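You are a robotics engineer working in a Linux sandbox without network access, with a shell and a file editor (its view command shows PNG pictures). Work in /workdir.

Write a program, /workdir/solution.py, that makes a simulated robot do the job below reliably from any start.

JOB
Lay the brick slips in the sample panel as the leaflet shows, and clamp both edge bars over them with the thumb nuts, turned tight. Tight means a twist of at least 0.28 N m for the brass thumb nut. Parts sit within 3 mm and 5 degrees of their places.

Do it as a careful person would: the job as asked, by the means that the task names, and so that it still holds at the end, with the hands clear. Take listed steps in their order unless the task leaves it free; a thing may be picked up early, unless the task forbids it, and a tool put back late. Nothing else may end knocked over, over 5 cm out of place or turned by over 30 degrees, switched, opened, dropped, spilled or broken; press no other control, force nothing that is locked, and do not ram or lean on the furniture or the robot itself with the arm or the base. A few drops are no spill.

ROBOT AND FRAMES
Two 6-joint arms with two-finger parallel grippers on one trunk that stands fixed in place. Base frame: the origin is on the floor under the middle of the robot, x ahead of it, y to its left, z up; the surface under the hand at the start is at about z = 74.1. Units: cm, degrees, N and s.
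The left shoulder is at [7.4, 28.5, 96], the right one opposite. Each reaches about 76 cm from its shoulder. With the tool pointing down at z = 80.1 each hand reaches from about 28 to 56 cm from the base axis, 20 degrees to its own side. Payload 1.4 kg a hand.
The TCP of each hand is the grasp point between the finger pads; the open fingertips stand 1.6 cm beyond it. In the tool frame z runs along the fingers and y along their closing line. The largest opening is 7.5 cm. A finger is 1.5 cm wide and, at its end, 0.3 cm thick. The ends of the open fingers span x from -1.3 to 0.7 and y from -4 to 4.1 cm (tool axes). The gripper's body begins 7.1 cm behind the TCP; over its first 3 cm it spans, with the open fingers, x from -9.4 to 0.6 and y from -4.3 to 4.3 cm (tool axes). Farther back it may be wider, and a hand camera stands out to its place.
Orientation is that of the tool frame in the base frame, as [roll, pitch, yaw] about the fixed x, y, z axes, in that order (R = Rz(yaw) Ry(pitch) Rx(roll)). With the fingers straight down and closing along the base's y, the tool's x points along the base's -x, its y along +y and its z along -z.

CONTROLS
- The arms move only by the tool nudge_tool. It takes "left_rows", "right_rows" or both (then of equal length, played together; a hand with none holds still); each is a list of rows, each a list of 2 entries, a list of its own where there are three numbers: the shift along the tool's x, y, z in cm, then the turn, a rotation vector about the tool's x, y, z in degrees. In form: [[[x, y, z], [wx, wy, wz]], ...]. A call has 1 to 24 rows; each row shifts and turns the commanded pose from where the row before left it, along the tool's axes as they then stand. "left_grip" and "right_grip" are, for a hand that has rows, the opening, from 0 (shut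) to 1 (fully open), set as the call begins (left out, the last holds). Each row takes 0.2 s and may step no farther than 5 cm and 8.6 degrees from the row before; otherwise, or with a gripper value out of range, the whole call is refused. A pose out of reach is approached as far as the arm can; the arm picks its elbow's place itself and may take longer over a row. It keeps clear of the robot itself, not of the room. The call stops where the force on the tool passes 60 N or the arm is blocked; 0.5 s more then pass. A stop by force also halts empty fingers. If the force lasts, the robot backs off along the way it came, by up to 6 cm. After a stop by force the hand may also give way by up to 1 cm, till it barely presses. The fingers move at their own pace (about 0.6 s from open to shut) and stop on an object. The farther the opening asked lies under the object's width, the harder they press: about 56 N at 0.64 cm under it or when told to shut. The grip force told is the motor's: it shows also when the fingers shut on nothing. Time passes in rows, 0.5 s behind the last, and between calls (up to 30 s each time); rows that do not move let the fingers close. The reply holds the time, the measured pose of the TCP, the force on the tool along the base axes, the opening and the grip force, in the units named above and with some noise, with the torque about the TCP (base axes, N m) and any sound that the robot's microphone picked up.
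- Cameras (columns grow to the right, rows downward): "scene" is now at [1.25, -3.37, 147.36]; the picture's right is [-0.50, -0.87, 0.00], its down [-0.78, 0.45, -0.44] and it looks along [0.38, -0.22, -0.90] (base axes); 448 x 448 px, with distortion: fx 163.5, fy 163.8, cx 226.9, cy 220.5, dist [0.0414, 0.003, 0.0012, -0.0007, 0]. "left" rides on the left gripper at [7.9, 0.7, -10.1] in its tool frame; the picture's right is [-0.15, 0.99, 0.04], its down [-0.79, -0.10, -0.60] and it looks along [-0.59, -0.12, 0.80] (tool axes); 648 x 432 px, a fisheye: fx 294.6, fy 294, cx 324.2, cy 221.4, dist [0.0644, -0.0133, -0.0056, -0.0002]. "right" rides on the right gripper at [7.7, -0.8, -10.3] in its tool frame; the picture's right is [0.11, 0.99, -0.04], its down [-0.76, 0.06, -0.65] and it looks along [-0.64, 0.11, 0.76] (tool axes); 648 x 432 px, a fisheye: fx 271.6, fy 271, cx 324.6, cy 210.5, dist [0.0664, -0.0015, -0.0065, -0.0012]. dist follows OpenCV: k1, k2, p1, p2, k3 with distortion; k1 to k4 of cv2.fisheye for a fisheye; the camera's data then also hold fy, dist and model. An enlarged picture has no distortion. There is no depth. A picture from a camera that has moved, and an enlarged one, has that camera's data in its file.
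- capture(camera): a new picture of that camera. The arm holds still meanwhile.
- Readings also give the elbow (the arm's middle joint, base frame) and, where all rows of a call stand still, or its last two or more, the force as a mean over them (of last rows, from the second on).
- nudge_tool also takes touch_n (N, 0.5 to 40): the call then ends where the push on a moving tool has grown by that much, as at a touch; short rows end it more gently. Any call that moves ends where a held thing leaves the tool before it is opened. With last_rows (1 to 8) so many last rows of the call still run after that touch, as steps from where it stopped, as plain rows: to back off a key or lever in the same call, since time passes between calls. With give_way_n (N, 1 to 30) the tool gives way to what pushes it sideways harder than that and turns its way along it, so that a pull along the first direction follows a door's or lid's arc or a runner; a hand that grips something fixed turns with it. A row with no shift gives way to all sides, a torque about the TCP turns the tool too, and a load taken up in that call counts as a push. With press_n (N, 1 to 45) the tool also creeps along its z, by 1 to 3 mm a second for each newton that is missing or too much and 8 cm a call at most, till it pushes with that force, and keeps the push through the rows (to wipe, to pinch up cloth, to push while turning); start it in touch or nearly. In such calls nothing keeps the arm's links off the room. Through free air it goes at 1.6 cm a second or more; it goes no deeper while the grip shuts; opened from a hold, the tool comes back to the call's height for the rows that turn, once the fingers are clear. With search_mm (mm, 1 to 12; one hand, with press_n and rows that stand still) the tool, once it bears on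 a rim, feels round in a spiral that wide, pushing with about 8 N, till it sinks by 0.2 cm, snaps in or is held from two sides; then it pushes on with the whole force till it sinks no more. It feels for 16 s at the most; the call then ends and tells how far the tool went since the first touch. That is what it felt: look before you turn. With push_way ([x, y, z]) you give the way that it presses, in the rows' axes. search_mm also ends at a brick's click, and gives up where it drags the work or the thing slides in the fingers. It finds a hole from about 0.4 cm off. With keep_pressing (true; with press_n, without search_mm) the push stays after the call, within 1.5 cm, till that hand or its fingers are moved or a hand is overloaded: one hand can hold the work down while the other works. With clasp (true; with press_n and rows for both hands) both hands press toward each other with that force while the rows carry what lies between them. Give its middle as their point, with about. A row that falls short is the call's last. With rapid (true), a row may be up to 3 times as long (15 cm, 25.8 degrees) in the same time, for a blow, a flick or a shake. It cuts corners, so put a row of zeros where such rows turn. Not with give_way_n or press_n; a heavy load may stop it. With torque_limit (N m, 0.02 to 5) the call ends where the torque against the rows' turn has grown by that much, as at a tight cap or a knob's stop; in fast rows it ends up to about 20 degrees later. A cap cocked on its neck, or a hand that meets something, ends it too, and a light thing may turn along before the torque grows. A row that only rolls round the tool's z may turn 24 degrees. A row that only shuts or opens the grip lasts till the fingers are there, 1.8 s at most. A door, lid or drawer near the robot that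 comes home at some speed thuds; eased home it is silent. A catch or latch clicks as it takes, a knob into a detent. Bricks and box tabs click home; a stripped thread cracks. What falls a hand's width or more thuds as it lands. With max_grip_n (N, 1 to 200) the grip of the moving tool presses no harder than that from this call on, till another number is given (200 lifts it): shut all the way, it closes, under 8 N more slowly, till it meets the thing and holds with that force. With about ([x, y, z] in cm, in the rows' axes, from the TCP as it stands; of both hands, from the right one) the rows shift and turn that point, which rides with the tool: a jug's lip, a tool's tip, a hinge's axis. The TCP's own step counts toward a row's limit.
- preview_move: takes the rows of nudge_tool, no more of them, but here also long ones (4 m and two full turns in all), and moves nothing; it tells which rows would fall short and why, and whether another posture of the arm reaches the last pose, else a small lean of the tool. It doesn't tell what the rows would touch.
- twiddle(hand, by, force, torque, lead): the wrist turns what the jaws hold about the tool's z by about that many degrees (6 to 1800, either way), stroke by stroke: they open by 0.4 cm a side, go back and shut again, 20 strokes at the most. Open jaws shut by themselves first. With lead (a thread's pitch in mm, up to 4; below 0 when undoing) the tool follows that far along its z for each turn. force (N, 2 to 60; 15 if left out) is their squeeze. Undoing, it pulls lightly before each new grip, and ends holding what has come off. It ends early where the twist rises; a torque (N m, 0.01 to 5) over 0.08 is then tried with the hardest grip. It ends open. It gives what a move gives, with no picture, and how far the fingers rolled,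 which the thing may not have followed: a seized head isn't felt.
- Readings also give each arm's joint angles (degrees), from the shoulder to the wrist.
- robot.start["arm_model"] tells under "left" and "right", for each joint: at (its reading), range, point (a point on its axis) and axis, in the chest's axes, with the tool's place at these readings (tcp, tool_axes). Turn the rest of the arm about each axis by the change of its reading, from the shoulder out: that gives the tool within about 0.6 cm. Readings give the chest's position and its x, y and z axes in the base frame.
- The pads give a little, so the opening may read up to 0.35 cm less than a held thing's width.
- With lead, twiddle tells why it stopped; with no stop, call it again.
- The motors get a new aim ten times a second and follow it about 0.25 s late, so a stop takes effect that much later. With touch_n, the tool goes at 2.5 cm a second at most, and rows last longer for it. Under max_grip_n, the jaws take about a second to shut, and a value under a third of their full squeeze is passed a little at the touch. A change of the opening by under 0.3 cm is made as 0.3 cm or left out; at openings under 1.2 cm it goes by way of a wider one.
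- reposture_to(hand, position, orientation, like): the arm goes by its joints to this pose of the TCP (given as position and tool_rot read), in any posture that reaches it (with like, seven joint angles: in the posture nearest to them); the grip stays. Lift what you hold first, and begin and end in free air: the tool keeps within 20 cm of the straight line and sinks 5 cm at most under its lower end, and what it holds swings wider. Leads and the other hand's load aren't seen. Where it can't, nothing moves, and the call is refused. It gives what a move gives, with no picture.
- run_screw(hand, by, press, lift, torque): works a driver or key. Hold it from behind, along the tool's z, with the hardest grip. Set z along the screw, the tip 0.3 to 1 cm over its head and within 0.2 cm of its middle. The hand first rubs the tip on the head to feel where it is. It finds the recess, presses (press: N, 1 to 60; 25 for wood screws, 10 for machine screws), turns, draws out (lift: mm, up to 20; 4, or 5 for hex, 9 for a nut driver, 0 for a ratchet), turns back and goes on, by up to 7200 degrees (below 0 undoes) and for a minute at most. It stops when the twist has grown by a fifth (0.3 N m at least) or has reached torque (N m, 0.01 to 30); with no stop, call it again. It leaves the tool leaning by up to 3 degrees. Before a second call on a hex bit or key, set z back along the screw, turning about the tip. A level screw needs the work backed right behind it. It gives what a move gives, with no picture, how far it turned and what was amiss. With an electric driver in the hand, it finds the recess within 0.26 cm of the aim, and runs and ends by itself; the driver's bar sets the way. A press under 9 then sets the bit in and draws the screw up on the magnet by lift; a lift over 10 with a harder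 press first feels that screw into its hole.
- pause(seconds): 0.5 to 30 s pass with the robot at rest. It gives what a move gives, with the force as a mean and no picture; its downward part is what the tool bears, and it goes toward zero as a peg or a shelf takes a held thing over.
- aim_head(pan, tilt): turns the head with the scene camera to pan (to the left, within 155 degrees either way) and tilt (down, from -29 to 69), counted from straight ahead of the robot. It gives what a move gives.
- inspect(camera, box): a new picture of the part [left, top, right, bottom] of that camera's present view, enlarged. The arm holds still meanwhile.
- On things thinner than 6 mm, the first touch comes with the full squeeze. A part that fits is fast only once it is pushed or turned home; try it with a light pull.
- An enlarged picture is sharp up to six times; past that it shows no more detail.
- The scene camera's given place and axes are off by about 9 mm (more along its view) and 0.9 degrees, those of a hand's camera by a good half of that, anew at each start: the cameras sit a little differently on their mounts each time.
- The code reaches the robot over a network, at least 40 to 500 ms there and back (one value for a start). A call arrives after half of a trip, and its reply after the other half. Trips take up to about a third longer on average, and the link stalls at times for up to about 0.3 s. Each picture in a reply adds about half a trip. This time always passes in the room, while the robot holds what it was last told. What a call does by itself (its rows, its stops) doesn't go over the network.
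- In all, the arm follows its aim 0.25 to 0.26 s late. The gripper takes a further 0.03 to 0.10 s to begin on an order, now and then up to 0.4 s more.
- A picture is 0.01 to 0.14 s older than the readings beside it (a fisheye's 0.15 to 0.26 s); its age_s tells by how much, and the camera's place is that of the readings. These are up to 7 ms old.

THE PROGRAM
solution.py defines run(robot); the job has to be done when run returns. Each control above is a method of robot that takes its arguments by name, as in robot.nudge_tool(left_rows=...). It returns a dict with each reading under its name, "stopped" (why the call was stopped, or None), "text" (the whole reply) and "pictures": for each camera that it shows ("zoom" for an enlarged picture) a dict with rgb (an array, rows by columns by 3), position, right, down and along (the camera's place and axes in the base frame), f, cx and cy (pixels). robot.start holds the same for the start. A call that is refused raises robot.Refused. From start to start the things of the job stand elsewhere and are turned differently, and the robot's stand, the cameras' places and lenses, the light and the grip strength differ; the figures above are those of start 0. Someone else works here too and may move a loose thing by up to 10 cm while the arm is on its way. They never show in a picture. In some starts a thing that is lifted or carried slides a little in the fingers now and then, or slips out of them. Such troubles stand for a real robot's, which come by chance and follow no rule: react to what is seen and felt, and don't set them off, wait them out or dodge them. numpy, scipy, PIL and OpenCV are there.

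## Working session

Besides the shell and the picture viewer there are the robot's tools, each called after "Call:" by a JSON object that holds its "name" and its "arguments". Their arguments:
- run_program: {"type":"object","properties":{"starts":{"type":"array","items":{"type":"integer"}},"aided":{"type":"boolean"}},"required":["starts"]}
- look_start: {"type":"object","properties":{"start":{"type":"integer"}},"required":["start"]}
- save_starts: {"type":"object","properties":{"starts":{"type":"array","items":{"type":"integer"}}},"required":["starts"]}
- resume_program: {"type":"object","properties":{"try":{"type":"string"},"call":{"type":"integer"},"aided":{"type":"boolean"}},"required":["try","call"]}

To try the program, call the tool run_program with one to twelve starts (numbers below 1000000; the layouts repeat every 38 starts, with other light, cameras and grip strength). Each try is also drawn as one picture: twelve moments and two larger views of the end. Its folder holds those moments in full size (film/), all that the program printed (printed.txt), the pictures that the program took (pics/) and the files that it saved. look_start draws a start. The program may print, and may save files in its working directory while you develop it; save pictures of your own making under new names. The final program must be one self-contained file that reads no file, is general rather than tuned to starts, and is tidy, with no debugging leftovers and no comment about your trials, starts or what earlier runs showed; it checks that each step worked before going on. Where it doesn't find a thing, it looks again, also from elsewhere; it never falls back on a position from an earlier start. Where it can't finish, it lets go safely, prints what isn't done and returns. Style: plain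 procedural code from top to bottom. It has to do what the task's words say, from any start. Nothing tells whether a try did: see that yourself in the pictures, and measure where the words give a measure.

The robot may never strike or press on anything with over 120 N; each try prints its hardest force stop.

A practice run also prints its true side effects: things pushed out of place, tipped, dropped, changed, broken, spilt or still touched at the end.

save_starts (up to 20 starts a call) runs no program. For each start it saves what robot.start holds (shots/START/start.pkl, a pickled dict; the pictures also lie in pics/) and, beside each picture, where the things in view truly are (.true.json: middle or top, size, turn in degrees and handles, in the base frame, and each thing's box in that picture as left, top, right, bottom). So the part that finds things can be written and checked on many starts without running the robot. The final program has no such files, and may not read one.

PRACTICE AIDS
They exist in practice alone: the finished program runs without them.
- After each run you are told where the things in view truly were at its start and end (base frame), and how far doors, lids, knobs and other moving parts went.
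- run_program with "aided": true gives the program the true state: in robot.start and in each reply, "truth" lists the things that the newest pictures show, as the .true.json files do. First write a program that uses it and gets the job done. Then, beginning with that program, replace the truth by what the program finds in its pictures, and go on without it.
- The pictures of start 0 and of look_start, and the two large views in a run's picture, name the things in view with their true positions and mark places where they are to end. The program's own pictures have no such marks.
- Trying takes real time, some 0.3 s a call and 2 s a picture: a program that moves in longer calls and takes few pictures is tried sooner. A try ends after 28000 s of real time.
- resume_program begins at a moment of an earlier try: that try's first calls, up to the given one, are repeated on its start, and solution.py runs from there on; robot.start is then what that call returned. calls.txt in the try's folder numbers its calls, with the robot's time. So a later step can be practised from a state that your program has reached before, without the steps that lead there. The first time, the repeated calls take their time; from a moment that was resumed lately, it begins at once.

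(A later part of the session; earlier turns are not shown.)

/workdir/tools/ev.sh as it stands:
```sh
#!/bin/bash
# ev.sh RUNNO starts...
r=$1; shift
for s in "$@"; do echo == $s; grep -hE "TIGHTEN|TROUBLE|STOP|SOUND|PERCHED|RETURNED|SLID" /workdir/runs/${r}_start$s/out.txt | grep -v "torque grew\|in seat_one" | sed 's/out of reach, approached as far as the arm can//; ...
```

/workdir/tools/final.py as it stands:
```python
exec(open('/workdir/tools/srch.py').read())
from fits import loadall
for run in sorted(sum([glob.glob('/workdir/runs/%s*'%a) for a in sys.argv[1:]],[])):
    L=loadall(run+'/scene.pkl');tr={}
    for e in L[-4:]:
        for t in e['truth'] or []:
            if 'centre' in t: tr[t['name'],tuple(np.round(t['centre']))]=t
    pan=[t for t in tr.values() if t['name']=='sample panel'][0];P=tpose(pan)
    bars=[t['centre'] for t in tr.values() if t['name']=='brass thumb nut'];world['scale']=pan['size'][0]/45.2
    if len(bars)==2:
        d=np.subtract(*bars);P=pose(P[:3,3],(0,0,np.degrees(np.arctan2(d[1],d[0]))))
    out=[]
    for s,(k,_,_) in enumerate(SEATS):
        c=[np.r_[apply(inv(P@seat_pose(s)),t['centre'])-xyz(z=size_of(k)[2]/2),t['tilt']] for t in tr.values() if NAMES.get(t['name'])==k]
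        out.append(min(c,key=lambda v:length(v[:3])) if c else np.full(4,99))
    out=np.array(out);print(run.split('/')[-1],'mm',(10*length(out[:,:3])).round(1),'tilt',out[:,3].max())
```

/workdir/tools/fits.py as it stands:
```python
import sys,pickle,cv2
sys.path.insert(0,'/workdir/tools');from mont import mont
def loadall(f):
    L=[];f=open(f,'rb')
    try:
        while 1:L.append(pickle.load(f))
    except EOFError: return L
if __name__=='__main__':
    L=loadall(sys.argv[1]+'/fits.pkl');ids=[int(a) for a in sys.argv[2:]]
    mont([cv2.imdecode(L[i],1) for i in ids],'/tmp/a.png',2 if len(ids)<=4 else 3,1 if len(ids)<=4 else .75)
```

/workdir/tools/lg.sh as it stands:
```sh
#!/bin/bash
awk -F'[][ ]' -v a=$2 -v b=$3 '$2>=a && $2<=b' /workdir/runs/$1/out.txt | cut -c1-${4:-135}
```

```bash
cd /workdir; tools/ev.sh 054 25 74 53 60 56 101; grep -h "STARTED\|SCREWED" runs/054*/out.txt; python3 tools/final.py 054
```

```text
== 25
[372 t718] SLID right half slip 10 [-12.   0.   0.] [ 52.41 -53.97]
[566 t1101] TIGHTEN True 9 0.08499999999999999 0.51
[754 t1490] TIGHTEN True 8 0.07 0.55
== 74
[141 t250] TROUBLE in sight_seated the yellow slip is not seen in its place
[141 t250] TROUBLE in seat_load the yellow slip is not seen in its place
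[161 t291] RETURNED 0
[688 t1122] TIGHTEN True 6 0.07500000000000001 0.69
[795 t1365] TIGHTEN True 6 0.06 0.5
== 53
[385 t637] SLID right half slip 10 [-7.05 -9.71  0.  ] [ 64.47 -53.06]
[395 t660] SLID right half slip 10 [-12.   0.   0.] [ 52.47 -53.66]
[612 t1041] TIGHTEN True 11 0.07 0.51
[726 t1276] TIGHTEN True 13 0.08 0.55
== 60
[400 t725] TROUBLE in seat_load the half slip does not go into its place
[457 t814] PERCHED [ 0.53  0.07  0.38  0.   -4.52 -0.06] true [-0.04  0.07  0.11  0.  ]
[550 t940] TROUBLE in seat_load the edge bar does not go into its place
[683 t1124] TROUBLE in seat_load the edge bar does not go into its place
[769 t1258] SOUND left hand  row 5 (row 5: the arm can't take that pose from this posture; short by 0.9 cm and 0.0 degrees)
[857 t1492] TIGHTEN True 7 0.06 0.54
[993 t1806] TIGHTEN True 7 0.07 0.61
== 56
[602 t1094] TIGHTEN False 7 0.08 0.09
[613 t1111] TIGHTEN True 7 0.08 0.27
[731 t1394] TIGHTEN False 6 0.08 0.06
[743 t1412] TIGHTEN False 8 0.08 0.15
[756 t1430] TIGHTEN False 8 0.08 0.16
[771 t1451] TIGHTEN False 10 0.08 0.16
[785 t1472] TIGHTEN False 9 0.08 0.15
[799 t1492] TIGHTEN True 9 0.08 0.18
== 101
[393 t631] SLID right half slip 10 [-12.   0.   0.] [ 50.68 -54.89]
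[600 t971] TIGHTEN True 8 0.060000000000000005 0.59
[838 t1379] TIGHTEN False 6 0.08 0.11
[849 t1396] TIGHTEN False 7 0.08 0.09
[862 t1412] TIGHTEN False 9 0.08 0.09
[874 t1430] TIGHTEN False 8 0.08 0.09
[886 t1448] TIGHTEN False 8 0.08 0.04
[898 t1465] TIGHTEN False 8 0.08 0.12
[910 t1484] TIGHTEN False 8 0.08 0.21
[926 t1510] TIGHTEN False 8 0.08 0.12
[939 t1528] TIGHTEN False 9 0.08 0.19
[951 t1546] TIGHTEN True 8 0.08 0.22
[546 t842] STARTED right 11 15 156 12 true [0.02 0.18 0.68 0.  ]
[602 t975] SCREWED right 11 71
[672 t1092] STARTED left 10 37 168 120 true [-0.02 -0.18  0.68  0.  ]
[953 t1550] SCREWED left 10 318
[513 t962] STARTED right 11 17 156 12 true [-0.05  0.08  0.67  0.  ]
[568 t1105] SCREWED right 11 72
[614 t1202] STARTED left 10 11 168 120 true [ 0.15 -0.07  0.67  0.  ]
[756 t1494] SCREWED left 10 153
[547 t887] STARTED right 11 23 156 12 true [-41.13   0.09   0.7    0.  ]
[614 t1045] SCREWED right 11 90
[664 t1128] STARTED left 10 16 138 -6 true [-0.04  0.07  0.2   0.  ]
[728 t1279] SCREWED left 10 80
[539 t917] STARTED right 11 12 156 12 true [0.04 0.07 0.91 0.  ]
[615 t1115] SCREWED right 11 88
[669 t1218] STARTED left 10 21 150 6 true [-0.14 -0.08  0.91  0.  ]
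[801 t1495] SCREWED left 10 153
[794 t1304] STARTED left 10 18 162 18 true [-0.04 -0.11  0.77  0.  ]
[859 t1496] SCREWED left 10 83
[921 t1611] STARTED right 11 18 174 30 true [-0.06  0.1   0.87  0.  ]
[995 t1810] SCREWED right 11 92
[596 t918] STARTED left 10 47 162 66 true [0.06 0.04 0.78 0.  ]
[690 t1126] SCREWED left 10 141
[737 t1211] STARTED right 11 14 162 18 true [ 0.04 -0.04  0.78  0.  ]
[797 t1369] SCREWED right 11 74
054_start101 mm [1.9 2.1 1.6 1.8 1.6 2.  1.8 1.9 1.3 1.3 1.1 1.1] tilt 0.0
054_start25 mm [1.7 1.9 1.9 2.1 1.5 2.  2.1 1.5 1.4 1.9 1.2 1.1] tilt 0.0
054_start53 mm [1.5 1.6 1.2 1.8 1.1 1.3 1.  1.2 2.  2.  1.9 1.9] tilt 0.0
054_start56 mm [1.8 1.6 1.7 2.  1.8 1.7 1.5 2.  1.3 1.6 1.1 1. ] tilt 0.0
054_start60 mm [1.3 1.3 1.3 1.3 1.7 1.6 1.7 1.4 1.8 1.8 1.8 1.9] tilt 0.0
054_start74 mm [1.1 1.4 1.2 1.6 1.3 1.6 1.8 2.  1.2 1.1 1.2 1.1] tilt 0.0
```

View /workdir/runs/054_start60/film.png

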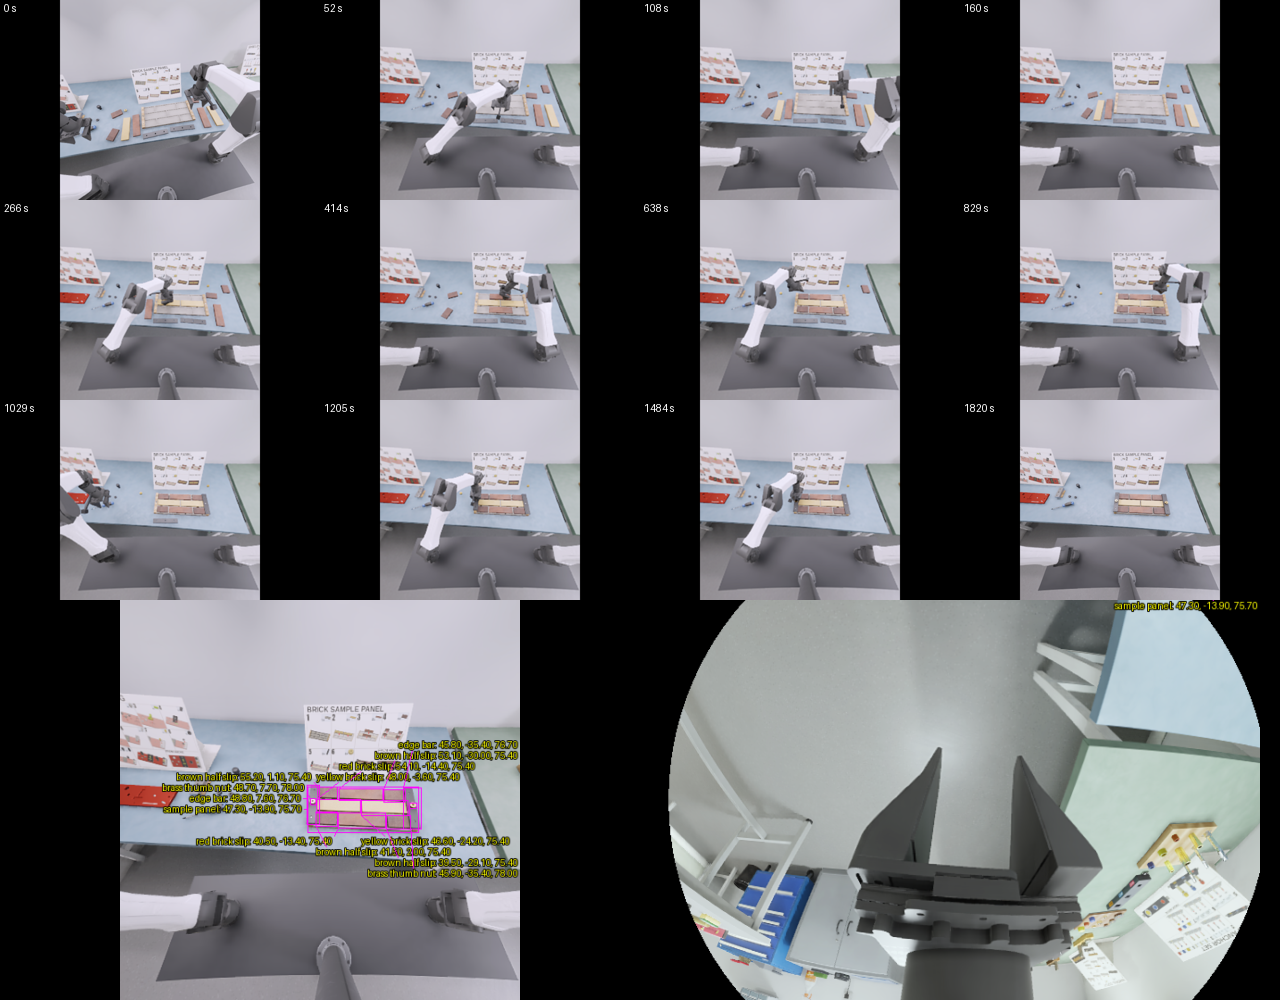

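```bash
cd /workdir && tools/lg.sh 054_start56 575 616 170 | cut -c1-170; echo; tools/lg.sh 054_start56 715 801 170 | cut -c1-170
```

```text
[575 t1017]   swing True 1 12 [ 0.06 -0.14  0.27 -0.99  0.13  0.07] Tz 0.09 2.6 [-0.2, -1.4, -0.1]
[577 t1023]   swing True 1 156 [ 0.12 -0.08  0.29 -0.2  -0.03 -0.41] Tz -0.02 4.28 [2.8, -1.3, 0.2]
[578 t1025]   swing True 1 153 [ 0.08 -0.03  0.25 -0.23 -0.12  0.15] Tz 0.05 2.6 [-2.9, 0.6, 0.4]
[579 t1030]   swing True 1 12 [ 0.11 -0.24  0.26 -0.68  0.07 -0.13] Tz 0.07 2.6 [4.6, -2.5, -0.3]
[581 t1036]   swing True 1 156 [ 0.15 -0.1   0.33 -0.03 -0.34 -0.61] Tz -0.03 4.19 [-2.1, -0.8, -1.1]
[582 t1038]   swing True 1 153 [ 0.06 -0.04  0.34 -0.01 -0.13  0.16] Tz 0.02 2.64 [-2.0, -1.1, -0.3]
[583 t1043]   swing True 1 12 [ 0.11 -0.21  0.32 -0.78  0.06  0.17] Tz 0.08 2.64 [4.5, -1.7, -0.9]
[585 t1049]   swing True 1 156 [ 0.28 -0.04  0.36 -0.12 -0.29 -0.31] Tz -0.04 4.22 [2.5, -0.8, -0.4]
[586 t1051]   swing True 1 153 [ 0.12  0.02  0.31 -0.1  -0.08  0.37] Tz 0.12 2.64 [-5.9, 1.1, 0.4]
[587 t1056]   swing True 1 12 [ 0.13 -0.24  0.31 -1.14 -0.2  -0.24] Tz 0.07 2.64 [5.7, -2.2, 0.0]
[589 t1062]   swing True 1 156 [ 0.28 -0.01  0.36 -0.16 -0.16 -0.41] Tz -0.06 4.25 [3.6, -0.7, -1.3]
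[590 t1064]   swing True 1 153 [ 0.11  0.07  0.28 -0.06 -0.22  0.17] Tz 0.02 2.6 [-6.2, 2.2, 0.6]
[591 t1069]   swing True 1 12 [ 0.15 -0.31  0.28 -1.1   0.21  0.07] Tz 0.08 2.57 [-0.8, 0.0, 0.0]
[593 t1075]   swing True 1 156 [ 0.2   0.09  0.35 -0.11 -0.08 -0.51] Tz -0.09 4.28 [0.6, 0.0, -0.7]
[594 t1077]   swing True 1 153 [ 0.15  0.17  0.3  -0.03 -0.36  0.17] Tz 0.09 2.6 [-3.9, 0.5, 0.1]
[595 t1082] STOP nudge_tool stopped in row 24 (right hand): the torque grew by the amount asked; the commanded pose is now the measured one
[595 t1082]   swing False 1 12 [ 0.13 -0.4   0.27 -1.67 -0.19  7.86] Tz -0.09 2.57 [-1.7, 1.9, 1.0]
[597 t1088]   swing True 1 156 [-0.14  0.15 -0.28  0.69  0.63  0.61] Tz 0.02 4.28 [3.9, -0.7, -0.1]
[598 t1090]   swing True 1 153 [ 0.08  0.06 -0.32  0.44  0.32  2.88] Tz 0.4 2.64 [-6.7, 0.1, -0.6]
[599 t1091]   swing True 1 151 [ 0.15  0.08 -0.28  0.52  0.38  3.18] Tz 0.31 2.64 [-1.7, -1.1, 0.5]
[600 t1092]   swing True 1 148 [ 0.13  0.14 -0.31  0.5   0.25  2.88] Tz 0.26 2.64 [-3.0, -0.4, -1.7]
[601 t1093]   swing True 1 146 [ 0.16  0.15 -0.31  0.27  0.02  2.75] Tz 0.23 2.64 [-4.6, 0.7, -0.1]
[602 t1094]   swing True 1 144 [ 0.2   0.17 -0.29  0.5   0.07  1.88] Tz 0.09 2.6 [-3.4, 0.2, -0.1]
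[602 t1094] TIGHTEN False 7 0.08 0.09
[604 t1097]   swing True 1 156 [-0.07  0.04 -0.25  0.6   0.46  0.81] Tz -0.02 4.19 [5.2, -1.8, -0.3]
[605 t1099]   swing True 1 153 [ 0.01  0.   -0.27  0.44  0.32  2.67] Tz 0.3 2.64 [-4.5, -0.8, 0.0]
[606 t1102] STOP nudge_tool stopped in row 6 (right hand): the torque grew by the amount asked; the commanded pose is now the measured one
[606 t1102]   swing False 1 12 [  0.36  -0.21  -0.26   0.15   0.34 122.18] Tz -0.05 2.57 [2.9, 0.1, 0.5]
[608 t1105]   swing True 1 156 [-0.33 -0.12 -0.25  0.03  0.87  0.6 ] Tz -0.07 4.25 [1.2, -0.9, -0.4]
[609 t1107]   swing True 1 153 [-0.11 -0.27 -0.28 -0.46  0.36  3.22] Tz 0.41 2.64 [-3.4, -0.6, -0.1]
[610 t1108]   swing True 1 151 [-0.09 -0.28 -0.27 -0.57  0.34  3.96] Tz 0.51 2.64 [-3.4, -0.3, 0.1]
[611 t1109]   swing True 1 148 [-0.08 -0.24 -0.27 -0.62  0.39  3.67] Tz 0.44 2.64 [-3.1, -0.1, 0.9]
[612 t1110]   swing True 1 146 [-0.02 -0.16 -0.27 -0.52  0.48  3.28] Tz 0.36 2.64 [-2.3, 0.0, 0.1]
[613 t1111]   swing True 1 144 [-0.02 -0.07 -0.28 -0.48  0.48  3.19] Tz 0.27 2.64 [-2.7, 0.5, -0.5]
[613 t1111] TIGHTEN True 7 0.08 0.27
[615 t1115]   move [ 0.28 -0.05  0.42 -0.18 -1.11 -0.03] lead [ 0.34 -0.12  0.55] [0.4, -0.4, -2.6]
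[615 t1115] SCREWED right 11 88

[715 t1350]   swing True 1 150 [ 0.16 -0.14 -0.07 -0.39  0.1  -0.26] Tz -0.06 4.25 [0.5, -0.1, -1.2]
[716 t1352]   swing True 1 147 [ 0.   -0.03 -0.16 -0.38  0.22  0.22] Tz 0.02 2.64 [-2.2, 2.7, -0.5]
[717 t1358]   swing True 1 6 [ 0.25  0.18 -0.13 -0.07  0.29  0.32] Tz 0.08 2.64 [-1.9, -0.7, -0.1]
[719 t1363]   swing True 1 150 [ 0.24 -0.15 -0.05 -0.52 -0.04 -0.45] Tz -0.06 4.25 [-1.2, -0.8, -0.8]
[720 t1365]   swing True 1 147 [ 0.05 -0.04 -0.11 -0.46  0.17  0.05] Tz 0.04 2.57 [1.3, -3.2, -0.5]
[721 t1371]   swing True 1 6 [ 0.18  0.12 -0.1  -0.37  0.19  0.15] Tz 0.06 2.57 [6.4, -5.3, 1.0]
[723 t1376]   swing True 1 150 [ 0.2  -0.04 -0.04 -0.46  0.03 -0.25] Tz -0.03 4.28 [-0.2, -0.5, -1.3]
[724 t1378]   swing True 1 147 [ 0.08  0.06 -0.09 -0.33  0.2   0.02] Tz 0.05 2.6 [-2.7, 0.4, -0.6]
[725 t1384] STOP nudge_tool stopped in row 24 (left hand): the torque grew by the amount asked; the commanded pose is now the measured one
[725 t1384]   swing False 1 6 [ 0.23  0.09 -0.17 -0.56  0.35  9.3 ] Tz -0.07 2.6 [-3.0, 3.0, -0.2]
[727 t1389]   swing True 1 150 [-0.05 -0.08 -0.43  0.14  0.65  0.7 ] Tz -0.02 4.28 [6.3, -3.5, -0.6]
[728 t1391]   swing True 1 147 [-0.04 -0.11 -0.55  0.18  0.83  2.31] Tz 0.31 2.64 [-5.7, 2.1, 0.3]
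[729 t1392]   swing True 1 145 [-0.02 -0.04 -0.55  0.29  0.61  2.09] Tz 0.22 2.64 [-4.8, 2.8, 0.3]
[730 t1393]   swing True 1 142 [ 0.   -0.05 -0.56  0.28  0.73  1.73] Tz 0.14 2.64 [-6.2, 2.3, 0.5]
[731 t1394]   swing True 1 140 [ 0.02 -0.01 -0.55  0.22  0.61  1.41] Tz 0.06 2.6 [-4.8, 1.9, -0.7]
[731 t1394] TIGHTEN False 6 0.08 0.06
[733 t1397]   swing True 1 150 [-0.06 -0.01 -0.41  0.37  0.62  0.7 ] Tz -0.05 4.22 [-0.5, -0.6, -0.3]
[734 t1399]   swing True 1 147 [-0.04 -0.01 -0.49  0.21  0.57  2.17] Tz 0.16 2.64 [-2.8, 1.3, 0.2]
[735 t1401] STOP nudge_tool stopped in row 4 (left hand): the torque grew by the amount asked; the commanded pose is now the measured one
[735 t1401]   swing False 1 6 [  0.11  -0.35  -0.48   0.48   0.36 129.63] Tz 0.03 2.6 [2.2, -0.8, 0.5]
[737 t1405]   swing True 1 150 [-0.23  0.06 -0.48  0.22  1.09  0.3 ] Tz -0.06 4.28 [4.7, -4.0, -2.1]
[738 t1406]   move [ 0.05 -0.03  0.13  0.13 -0.04 -0.01] lead [ 0.27 -0.11  0.61] [5.2, -2.9, -1.9]
[738 t1406]   settle True 1 [ 0.05 -0.03  0.13  0.13 -0.04 -0.01]
[739 t1408]   swing True 1 147 [-0.05 -0.01 -0.31 -0.18  0.26  1.91] Tz 0.27 2.64 [-6.8, 4.0, 1.4]
[740 t1409]   swing True 1 145 [-0.01  0.01 -0.29 -0.06  0.39  1.88] Tz 0.24 2.64 [-3.8, 2.4, 0.7]
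[741 t1410]   swing True 1 142 [ 0.01  0.03 -0.31 -0.05  0.36  1.68] Tz 0.22 2.64 [-8.6, 4.9, 2.4]
[742 t1411]   swing True 1 140 [ 0.05  0.05 -0.3  -0.12  0.25  1.5 ] Tz 0.09 2.6 [-3.7, 2.7, 1.2]
[743 t1412]   swing True 1 138 [ 0.08  0.1  -0.29 -0.03  0.22  1.78] Tz 0.15 2.6 [-3.3, 3.6, 0.7]
[743 t1412] TIGHTEN False 8 0.08 0.15
[745 t1415]   swing True 1 150 [-0.23  0.16 -0.59  0.25  1.05  0.7 ] Tz -0.08 4.28 [6.4, -2.8, -1.5]
[746 t1416]   move [ 0.13 -0.24  0.28 -0.34 -0.45  0.08] lead [ 0.42 -0.32  0.87] [0.3, 0.9, -2.1]
[746 t1416]   settle True 1 [ 0.13 -0.24  0.28 -0.34 -0.45  0.08]
[747 t1418]   swing True 1 147 [-0.03  0.1  -0.44  0.11  0.54  1.84] Tz 0.31 2.64 [-8.4, 4.4, 0.7]
[748 t1420] STOP nudge_tool stopped in row 5 (left hand): the torque grew by the amount asked; the commanded pose is now the measured one
[748 t1420]   swing False 1 6 [  0.31  -0.21  -0.37   0.46   0.33 125.68] Tz -0.1 2.57 [5.2, -2.5, 1.6]
[750 t1423]   swing True 1 150 [-0.22  0.16 -0.57  0.2   0.97  0.74] Tz -0.06 4.28 [5.4, -2.8, -0.8]
[751 t1425]   move [ 0.13 -0.12  0.27 -0.15 -0.33  0.14] lead [ 0.42 -0.19  0.85] [-0.5, 1.2, -1.3]
[751 t1425]   settle True 1 [ 0.13 -0.12  0.27 -0.15 -0.33  0.14]
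[752 t1426]   swing True 1 147 [-0.1   0.02 -0.41 -0.1   0.42  2.43] Tz 0.31 2.64 [-4.9, 2.3, -0.4]
[753 t1427]   swing True 1 145 [-0.06 -0.   -0.42 -0.01  0.56  2.9 ] Tz 0.4 2.64 [-4.6, 1.7, 2.4]
[754 t1428]   swing True 1 142 [ 0.02  0.01 -0.4  -0.05  0.34  2.47] Tz 0.34 2.64 [0.6, -0.8, 0.2]
[755 t1429]   swing True 1 140 [-0.01  0.06 -0.41 -0.07  0.32  2.11] Tz 0.3 2.64 [-7.8, 3.8, 1.4]
[756 t1430]   swing True 1 138 [ 0.03  0.09 -0.4  -0.18  0.09  1.66] Tz 0.16 2.64 [-6.9, 4.1, 0.9]
[756 t1430] TIGHTEN False 8 0.08 0.16
[758 t1434]   swing True 1 150 [-0.2   0.15 -0.53  0.29  0.66  0.92] Tz -0.04 4.22 [6.3, -4.5, -1.2]
[759 t1435]   move [ 0.33 -0.1   0.29 -0.04 -1.    0.51] lead [ 0.5  -0.28  0.88] [0.9, 0.5, -1.4]
[759 t1435]   settle True 1 [ 0.33 -0.1   0.29 -0.04 -1.    0.51]
[760 t1436]   swing True 1 147 [-0.11  0.   -0.47 -0.12  0.55  2.52] Tz 0.44 2.64 [-4.4, 2.9, 1.6]
[761 t1439] STOP nudge_tool stopped in row 6 (left hand): the torque grew by the amount asked; the commanded pose is now the measured one
[761 t1439]   swing False 1 6 [  0.29  -0.18  -0.41   0.02   0.32 123.11] Tz -0.02 2.57 [3.1, -2.7, 0.6]
[763 t1442]   swing True 1 150 [-0.26  0.07 -0.65  0.06  0.94  0.61] Tz -0.05 4.28 [4.5, -2.8, -1.8]
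[764 t1444]   move [ 0.27 -0.17  0.23 -0.25 -0.74  0.4 ] lead [ 0.51 -0.26  0.84] [5.9, -2.9, -1.8]
[764 t1444]   settle True 1 [ 0.27 -0.17  0.23 -0.25 -0.74  0.4 ]
[765 t1445]   swing True 1 147 [-0.15 -0.02 -0.4  -0.34  0.83  2.36] Tz 0.39 2.64 [-5.4, 2.2, 0.1]
[766 t1446]   swing True 1 145 [-0.12 -0.02 -0.39 -0.26  0.85  3.23] Tz 0.37 2.64 [-4.5, 1.1, -0.1]
[767 t1447]   swing True 1 142 [-0.05 -0.01 -0.36 -0.17  0.82  2.62] Tz 0.29 2.64 [2.3, -1.5, -1.0]
[768 t1448]   swing True 1 140 [-0.05  0.08 -0.38 -0.13  0.63  2.54] Tz 0.3 2.64 [-3.9, 3.2, 0.0]
[769 t1449]   swing True 1 138 [-0.02  0.1  -0.39 -0.2   0.51  2.38] Tz 0.24 2.64 [-2.6, 2.4, 0.0]
[770 t1450]   swing True 1 135 [ 0.08  0.08 -0.36 -0.32  0.43  1.93] Tz 0.21 2.64 [1.9, -0.6, 0.0]
[771 t1451]   swing True 1 132 [ 0.17  0.13 -0.38 -0.32  0.17  1.55] Tz 0.16 2.6 [1.6, -0.3, 0.5]
[771 t1451] TIGHTEN False 10 0.08 0.16
[773 t1455]   swing True 1 150 [-0.23  0.05 -0.54 -0.    1.11  0.36] Tz -0.12 4.28 [0.3, 0.7, -1.2]
[774 t1456]   move [-0.01 -0.16  0.1  -0.32  0.02 -0.12] lead [ 0.28 -0.11  0.65] [3.7, -2.7, -1.3]
[774 t1456]   settle True 1 [-0.01 -0.16  0.1  -0.32  0.02 -0.12]
[775 t1458]   swing True 1 147 [-0.09  0.09 -0.26  0.24  0.54  2.56] Tz 0.48 2.64 [-8.6, 4.0, 1.3]
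[776 t1460] STOP nudge_tool stopped in row 7 (left hand): the torque grew by the amount asked; the commanded pose is now the measured one
[776 t1460]   swing False 1 6 [  0.26  -0.26  -0.21   0.53   0.94 120.72] Tz 0.08 2.6 [3.2, -1.6, 0.6]
[778 t1464]   swing True 1 150 [-0.16  0.09 -0.61  0.33  0.9   0.21] Tz -0.04 4.28 [7.0, -4.1, -1.4]
[779 t1465]   move [ 0.08 -0.06  0.17  0.05 -0.22  0.16] lead [ 0.28 -0.09  0.74] [2.3, -2.0, -1.9]
[779 t1465]   settle True 1 [ 0.08 -0.06  0.17  0.05 -0.22  0.16]
[780 t1467]   swing True 1 147 [-0.17 -0.07 -0.31 -0.28  0.81  1.95] Tz 0.39 2.64 [-5.1, 1.4, 1.0]
[781 t1468]   swing True 1 145 [-0.13 -0.06 -0.33 -0.14  0.9   2.87] Tz 0.43 2.64 [-5.0, 1.3, 0.0]
[782 t1469]   swing True 1 142 [-0.1  -0.03 -0.34 -0.24  0.63  2.29] Tz 0.38 2.64 [-4.6, 2.4, -0.7]
[783 t1470]   swing True 1 140 [-0.07  0.   -0.34 -0.22  0.58  2.22] Tz 0.29 2.64 [-3.8, 1.6, -0.1]
[784 t1471]   swing True 1 138 [-0.03  0.05 -0.34 -0.19  0.51  1.65] Tz 0.26 2.64 [-4.7, 2.9, -0.1]
[785 t1472]   swing True 1 135 [ 0.07  0.08 -0.31 -0.18  0.28  1.86] Tz 0.15 2.64 [-2.0, 2.9, 0.6]
[785 t1472] TIGHTEN False 9 0.08 0.15
[787 t1475]   swing True 1 150 [-0.2   0.06 -0.51 -0.03  0.9   0.22] Tz -0.03 4.22 [4.5, -3.5, -0.2]
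[788 t1476]   move [-0.09 -0.06  0.06  0.03  0.14  0.04] lead [ 0.17 -0.03  0.56] [4.8, -1.7, -2.2]
[788 t1476]   settle True 1 [-0.09 -0.06  0.06  0.03  0.14  0.04]
[789 t1478]   swing True 1 147 [-0.07  0.06 -0.25  0.01  0.48  2.17] Tz 0.45 2.64 [-6.1, 3.1, 0.7]
[790 t1480] STOP nudge_tool stopped in row 7 (left hand): the torque grew by the amount asked; the commanded pose is now the measured one
[790 t1480]   swing False 1 6 [  0.27  -0.19  -0.2   -0.09   0.49 120.32] Tz 0.08 2.6 [3.7, -1.6, 1.0]
[792 t1484]   swing True 1 150 [-0.28  0.09 -0.51  0.32  0.92 -0.02] Tz -0.07 4.28 [3.2, -3.5, 0.8]
[793 t1485]   move [ 0.05 -0.01  0.25  0.11 -0.26 -0.01] lead [ 0.26 -0.19  0.77] [1.4, -1.9, -0.7]
[793 t1485]   settle True 1 [ 0.05 -0.01  0.25  0.11 -0.26 -0.01]
[794 t1487]   swing True 1 147 [-0.11 -0.03 -0.35 -0.04  0.75  2.13] Tz 0.56 2.64 [-1.3, -0.2, 0.2]
[795 t1488]   swing True 1 145 [-0.12 -0.04 -0.36 -0.16  0.81  2.42] Tz 0.43 2.64 [-4.1, 2.6, 0.6]
[796 t1489]   swing True 1 142 [-0.06 -0.   -0.37  0.01  0.81  2.17] Tz 0.38 2.64 [-4.0, 2.7, 1.5]
[797 t1490]   swing True 1 140 [-0.05  0.03 -0.39 -0.1   0.61  2.01] Tz 0.34 2.64 [-4.8, 2.2, 0.0]
[798 t1491]   swing True 1 138 [ 0.    0.08 -0.39 -0.11  0.44  1.69] Tz 0.3 2.64 [-7.6, 3.9, 0.4]
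[799 t1492]   swing True 1 135 [ 0.11  0.08 -0.37 -0.21  0.18  1.52] Tz 0.18 2.6 [-2.2, 0.6, 1.9]
[799 t1492] TIGHTEN True 9 0.08 0.18
[801 t1495]   move [ 0.38 -0.29  0.65 -0.56 -1.13  0.01] lead [ 0.35 -0.41  0.97] [0.9, -1.0, -4.2]
[801 t1495] SCREWED left 10 153
```

```bash
cd /workdir && cat src/e_arm.py; cat tools/lg.sh
```

```text
# ---------------------------------------------------------------- moving an arm

def note(hand, reply):
    """Keeps an arm's readings. The first joint has play, so it trails its motor."""
    arm, read = arms[hand], pose(reply[hand + "_position"])
    read[:3, :3] = Rotation.from_euler("xyz", reply[hand + "_tool_rot"], degrees=True).as_matrix()
    joints = joints_for(hand, read)[0]
    swung = joints[0] - arm.get("joints", joints)[0]
    arm.update(read=read, joints=joints, opening=reply[hand + "_opening"], twist=reply[hand + "_wrist_torque"][2],
               trail=np.clip(arm.get("trail", 0) - swung / BASE_PLAY, -1, 1))


def hand_pose(hand, then=None):
    """Where the fingers are now, or were at earlier readings."""
    arm = arms[hand]
    readings = then or arm
    return true_pose(hand, arm["errors"], readings["joints"] + [readings["trail"] * BASE_PLAY, 0, 0, 0, 0, 0])


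def commanded(hand):
    """Where the motors are sent: beyond the aim by what friction holds each joint back, and by
    what it gives under the force that the fingertips are to push with."""
    arm = arms[hand]
    joints = joints_for(hand, arm["aim"])[0]
    tips = (link_poses(hand, joints + np.eye(7, 6))[-1] @ pose(FINGERTIP))[:, :3, 3]
    torques = (tips[:6] - tips[6]) @ arm["push"] / np.radians(100)
    return link_poses(hand, joints + arm["drag"] + JOINT_GIVE * torques)[-1]


def send(robot, hand, aims, opening=None, push=(0, 0, 0), **options):
    """Leads the arm through the aims, which are poses as it reads them. Tells whether it got
    through without a stop."""
    arm, rows = arms[hand], []
    for aim in aims:
        before, change = commanded(hand), joints_for(hand, aim)[0] - joints_for(hand, arm["aim"])[0]
        full = JOINT_DRAG * [1, to_polar(hand, aim)[1] / 45, 1, 1, 1, 1]
        arm.update(aim=aim, drag=np.clip(arm["drag"] + 3 * change, -full, full), push=np.clip(push, arm["push"] - 2, arm["push"] + 2))
        step = inv(before) @ commanded(hand)
        turn = turn_of(step)
        count = int(1 + max(length(step[:3, 3]) / 4.5, length(turn) / (24 if options.get("rapid") else 8)))
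        rows += [[(step[:3, 3] / count @ pose(turn=turn * i / count)[:3, :3]).tolist(), (turn / count).tolist()] for i in range(count)]
    if opening is not None:
        options[hand + "_grip"] = float(min(opening / FULL_OPENING, 1))
    for first in range(0, len(rows), 24):
        reply = robot.nudge_tool(**{hand + "_rows": rows[first:first + 24]}, **options)
        note(hand, reply)
        if reply["stopped"] or "out of reach" in reply["text"]:
            arm.update(aim=arm["read"], push=np.zeros(3))
            if "robot's body" in reply["text"]:
                arm["barred"].append(hand_pose(hand))
            return False
    return True


def set_opening(robot, hand, opening, **options):
    send(robot, hand, [arms[hand]["aim"]] * 6, opening, **options)


def move(robot, hand, goal, **options):
    """Moves the hand straight by what lies between it and the goal. Of the lead that the aim
    already has, only so much is kept, which bounds the push on anything in the way."""
    arm, bound = arms[hand], np.repeat([0.6, 2], 3)
    lead = gap(arm["read"], arm["aim"])
    step = gap(hand_pose(hand), in_reach(hand, goal)) + np.clip(lead, -bound, bound) - lead
    count = int(1 + length(step[:3]) / 1.2)
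    return send(robot, hand, [stepped(arm["aim"], step * share) for share in np.linspace(0.2 / count, 1, count + 1)], **options)


def settle(robot, hand, goal, across, height, turn, tries=5):
    """Corrects the hand's pose until it is near enough to the goal."""
    goal = in_reach(hand, goal)
    for _ in range(tries):
        miss = gap(hand_pose(hand), goal)
        if is_within(miss, across, height, turn):
            return True
        move(robot, hand, goal if abs(miss[2]) > height else raised(goal, -miss[2]))
    return is_within(gap(hand_pose(hand), goal), across, height, turn)


def travel(robot, hand, goal, opening=None):
    """Takes the hand to the goal over everything on the table."""
    arm, goal = arms[hand], in_reach(hand, goal)
    way = route(hand, hand_pose(hand), goal, arm["opening"] if opening is None else opening)
    arm["aim"] = arm["read"]
    through = send(robot, hand, link_poses(hand, readings_for(hand, way)[0])[-1], opening)
    arm["aim"] = arm["read"]
    if not through or not settle(robot, hand, goal, 0.9, 0.9, 3, 3):
        raise Trouble("the arm did not arrive")


def park(robot, hand):
    """Swings the arm aside, clear of the other arm and of the head camera's view."""
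    rest = from_polar(hand, np.array([100 * SIDE[hand], 26, 0, 0, 0, 0]))
    if length(gap(hand_pose(hand), rest)[:3]) > 5:
        travel(robot, hand, rest)


# ---------------------------------------------------------------- the hand cameras

def look(robot, hand):
    """A picture by the hand's camera, with the hand itself and the lens's rim masked."""
    picture, T = prepared(robot.capture(camera=hand)["pictures"][hand]), hand_pose(hand)
    picture["camera"] = T @ arms[hand]["mount"]
    rows, columns = np.indices(picture["usable"].shape)
    picture["usable"][np.hypot(columns - picture["cx"], rows - picture["cy"]) > 1.08 * picture["f"]] = 0
    for finger in finger_points(arms[hand]["opening"]).reshape(2, -1, 3):
        finger = np.vstack([finger, finger[-2:] + [(-2.5, 0, -4), (0, 0.5, -2.4)]])
        face = finger * [1, 0, 1] + xyz(y=np.sign(finger[0, 1]) * arms[hand]["opening"] / 2)
        blot(picture, apply(T, np.vstack([finger, face])), 4)
    for y in np.arange(-12, 12, 2):
        blot(picture, apply(T, [(0.7, y + dy, z) for dy in (0, 2) for z in (-6.8, -11)]), 4)
    return picture


def find_mount(robot, hand):
    """Measures where the camera sits on the hand, from the outline of the open fingers."""
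    picture = prepared(robot.capture(camera=hand)["pictures"][hand])
    picture["camera"] = inv(arms[hand]["read"]) @ picture["camera"]
    fingers, score = fit(picture, np.eye(4), finger_edges, (0.7, 0.6, 0.7, 0.06, 0.06, 0.3))
    return score, inv(fingers) @ picture["camera"]


def calibration_views(hand):
    """Varied hand poses from which the camera sees much of the panel."""
    side, views = SIDE[hand], []
    for along, across, height, yaw, tilt in ((8, -2, 17, -20, 10), (12, 2, 10, -75, 4), (-4, -3, 9, -85, 20), (-6, -4, 10, -10, 10),
                                             (13, -3, 9, 35, -6), (11, 3, 9, 0, 30), (4, -5, 9, -120, 3), (15, -4, 7, -30, 0)):
        middle = world["panel"][:3, 3] + (across, side * along, height)
        toward = (shoulder(hand) - middle) * [1, 1, 0]
        choices = tip_pose(middle + np.arange(0, 14, 2)[:, None] * toward / length(toward), side * yaw, tilt)
        views += list(choices[strain(hand, choices) < 2][:1])
    return views


def show_panel(robot, hand):
    """Shows the panel to a hand's camera from several sides, and keeps the pictures and readings."""
    arm, best, sights = arms[hand], 0, []
    map_obstacles()
    for view in calibration_views(hand):
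        travel(robot, hand, view, FULL_OPENING)
        if best < 0.72:
            score, mount = find_mount(robot, hand)
            if score > best:
                best, arm["mount"] = score, mount
        sights.append({"joints": arm["joints"], "trail": arm["trail"], "picture": look(robot, hand)})
    park(robot, hand)
    arm["sights"] = sights


def solve_errors(hand):
    """Works out from the pictures of the panel where the fingers truly are for given readings."""
    arm = arms[hand]

    def misses(unknowns):
        arm["errors"] = unknowns * ERROR_SPREAD
        rows = [gap(hand_pose(hand, sight), T) / np.repeat([0.08, 0.15], 3) for sight, T in seen]
        return np.concatenate(rows + [unknowns])

    solution = np.zeros(len(ERROR_SPREAD))
    for shift, turn in ((1.2, 2.5), (0.5, 1.0), (0.2, 0.4)):
        seen = []
        for sight in arm["sights"]:
            T, picture = hand_pose(hand, sight), sight["picture"]
            picture["camera"] = T @ arm["mount"]
            panel, score = fit(picture, world["panel"], panel_edges, [shift] * 3 + [turn] * 3, apply(inv(world["panel"]), T[:3, 3]))
            if score > 0.35:
                seen.append((sight, world["panel"] @ inv(panel) @ T))
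        if len(seen) < 2:
            raise Trouble(f"the {hand} hand's camera does not find the panel")
        solution = least_squares(misses, solution, loss="soft_l1", f_scale=3, max_nfev=15).x
        misses(solution)


#!/bin/bash
awk -F'[][ ]' -v a=$2 -v b=$3 '$2>=a && $2<=b' /workdir/runs/$1/out.txt | cut -c1-${4:-135}
```

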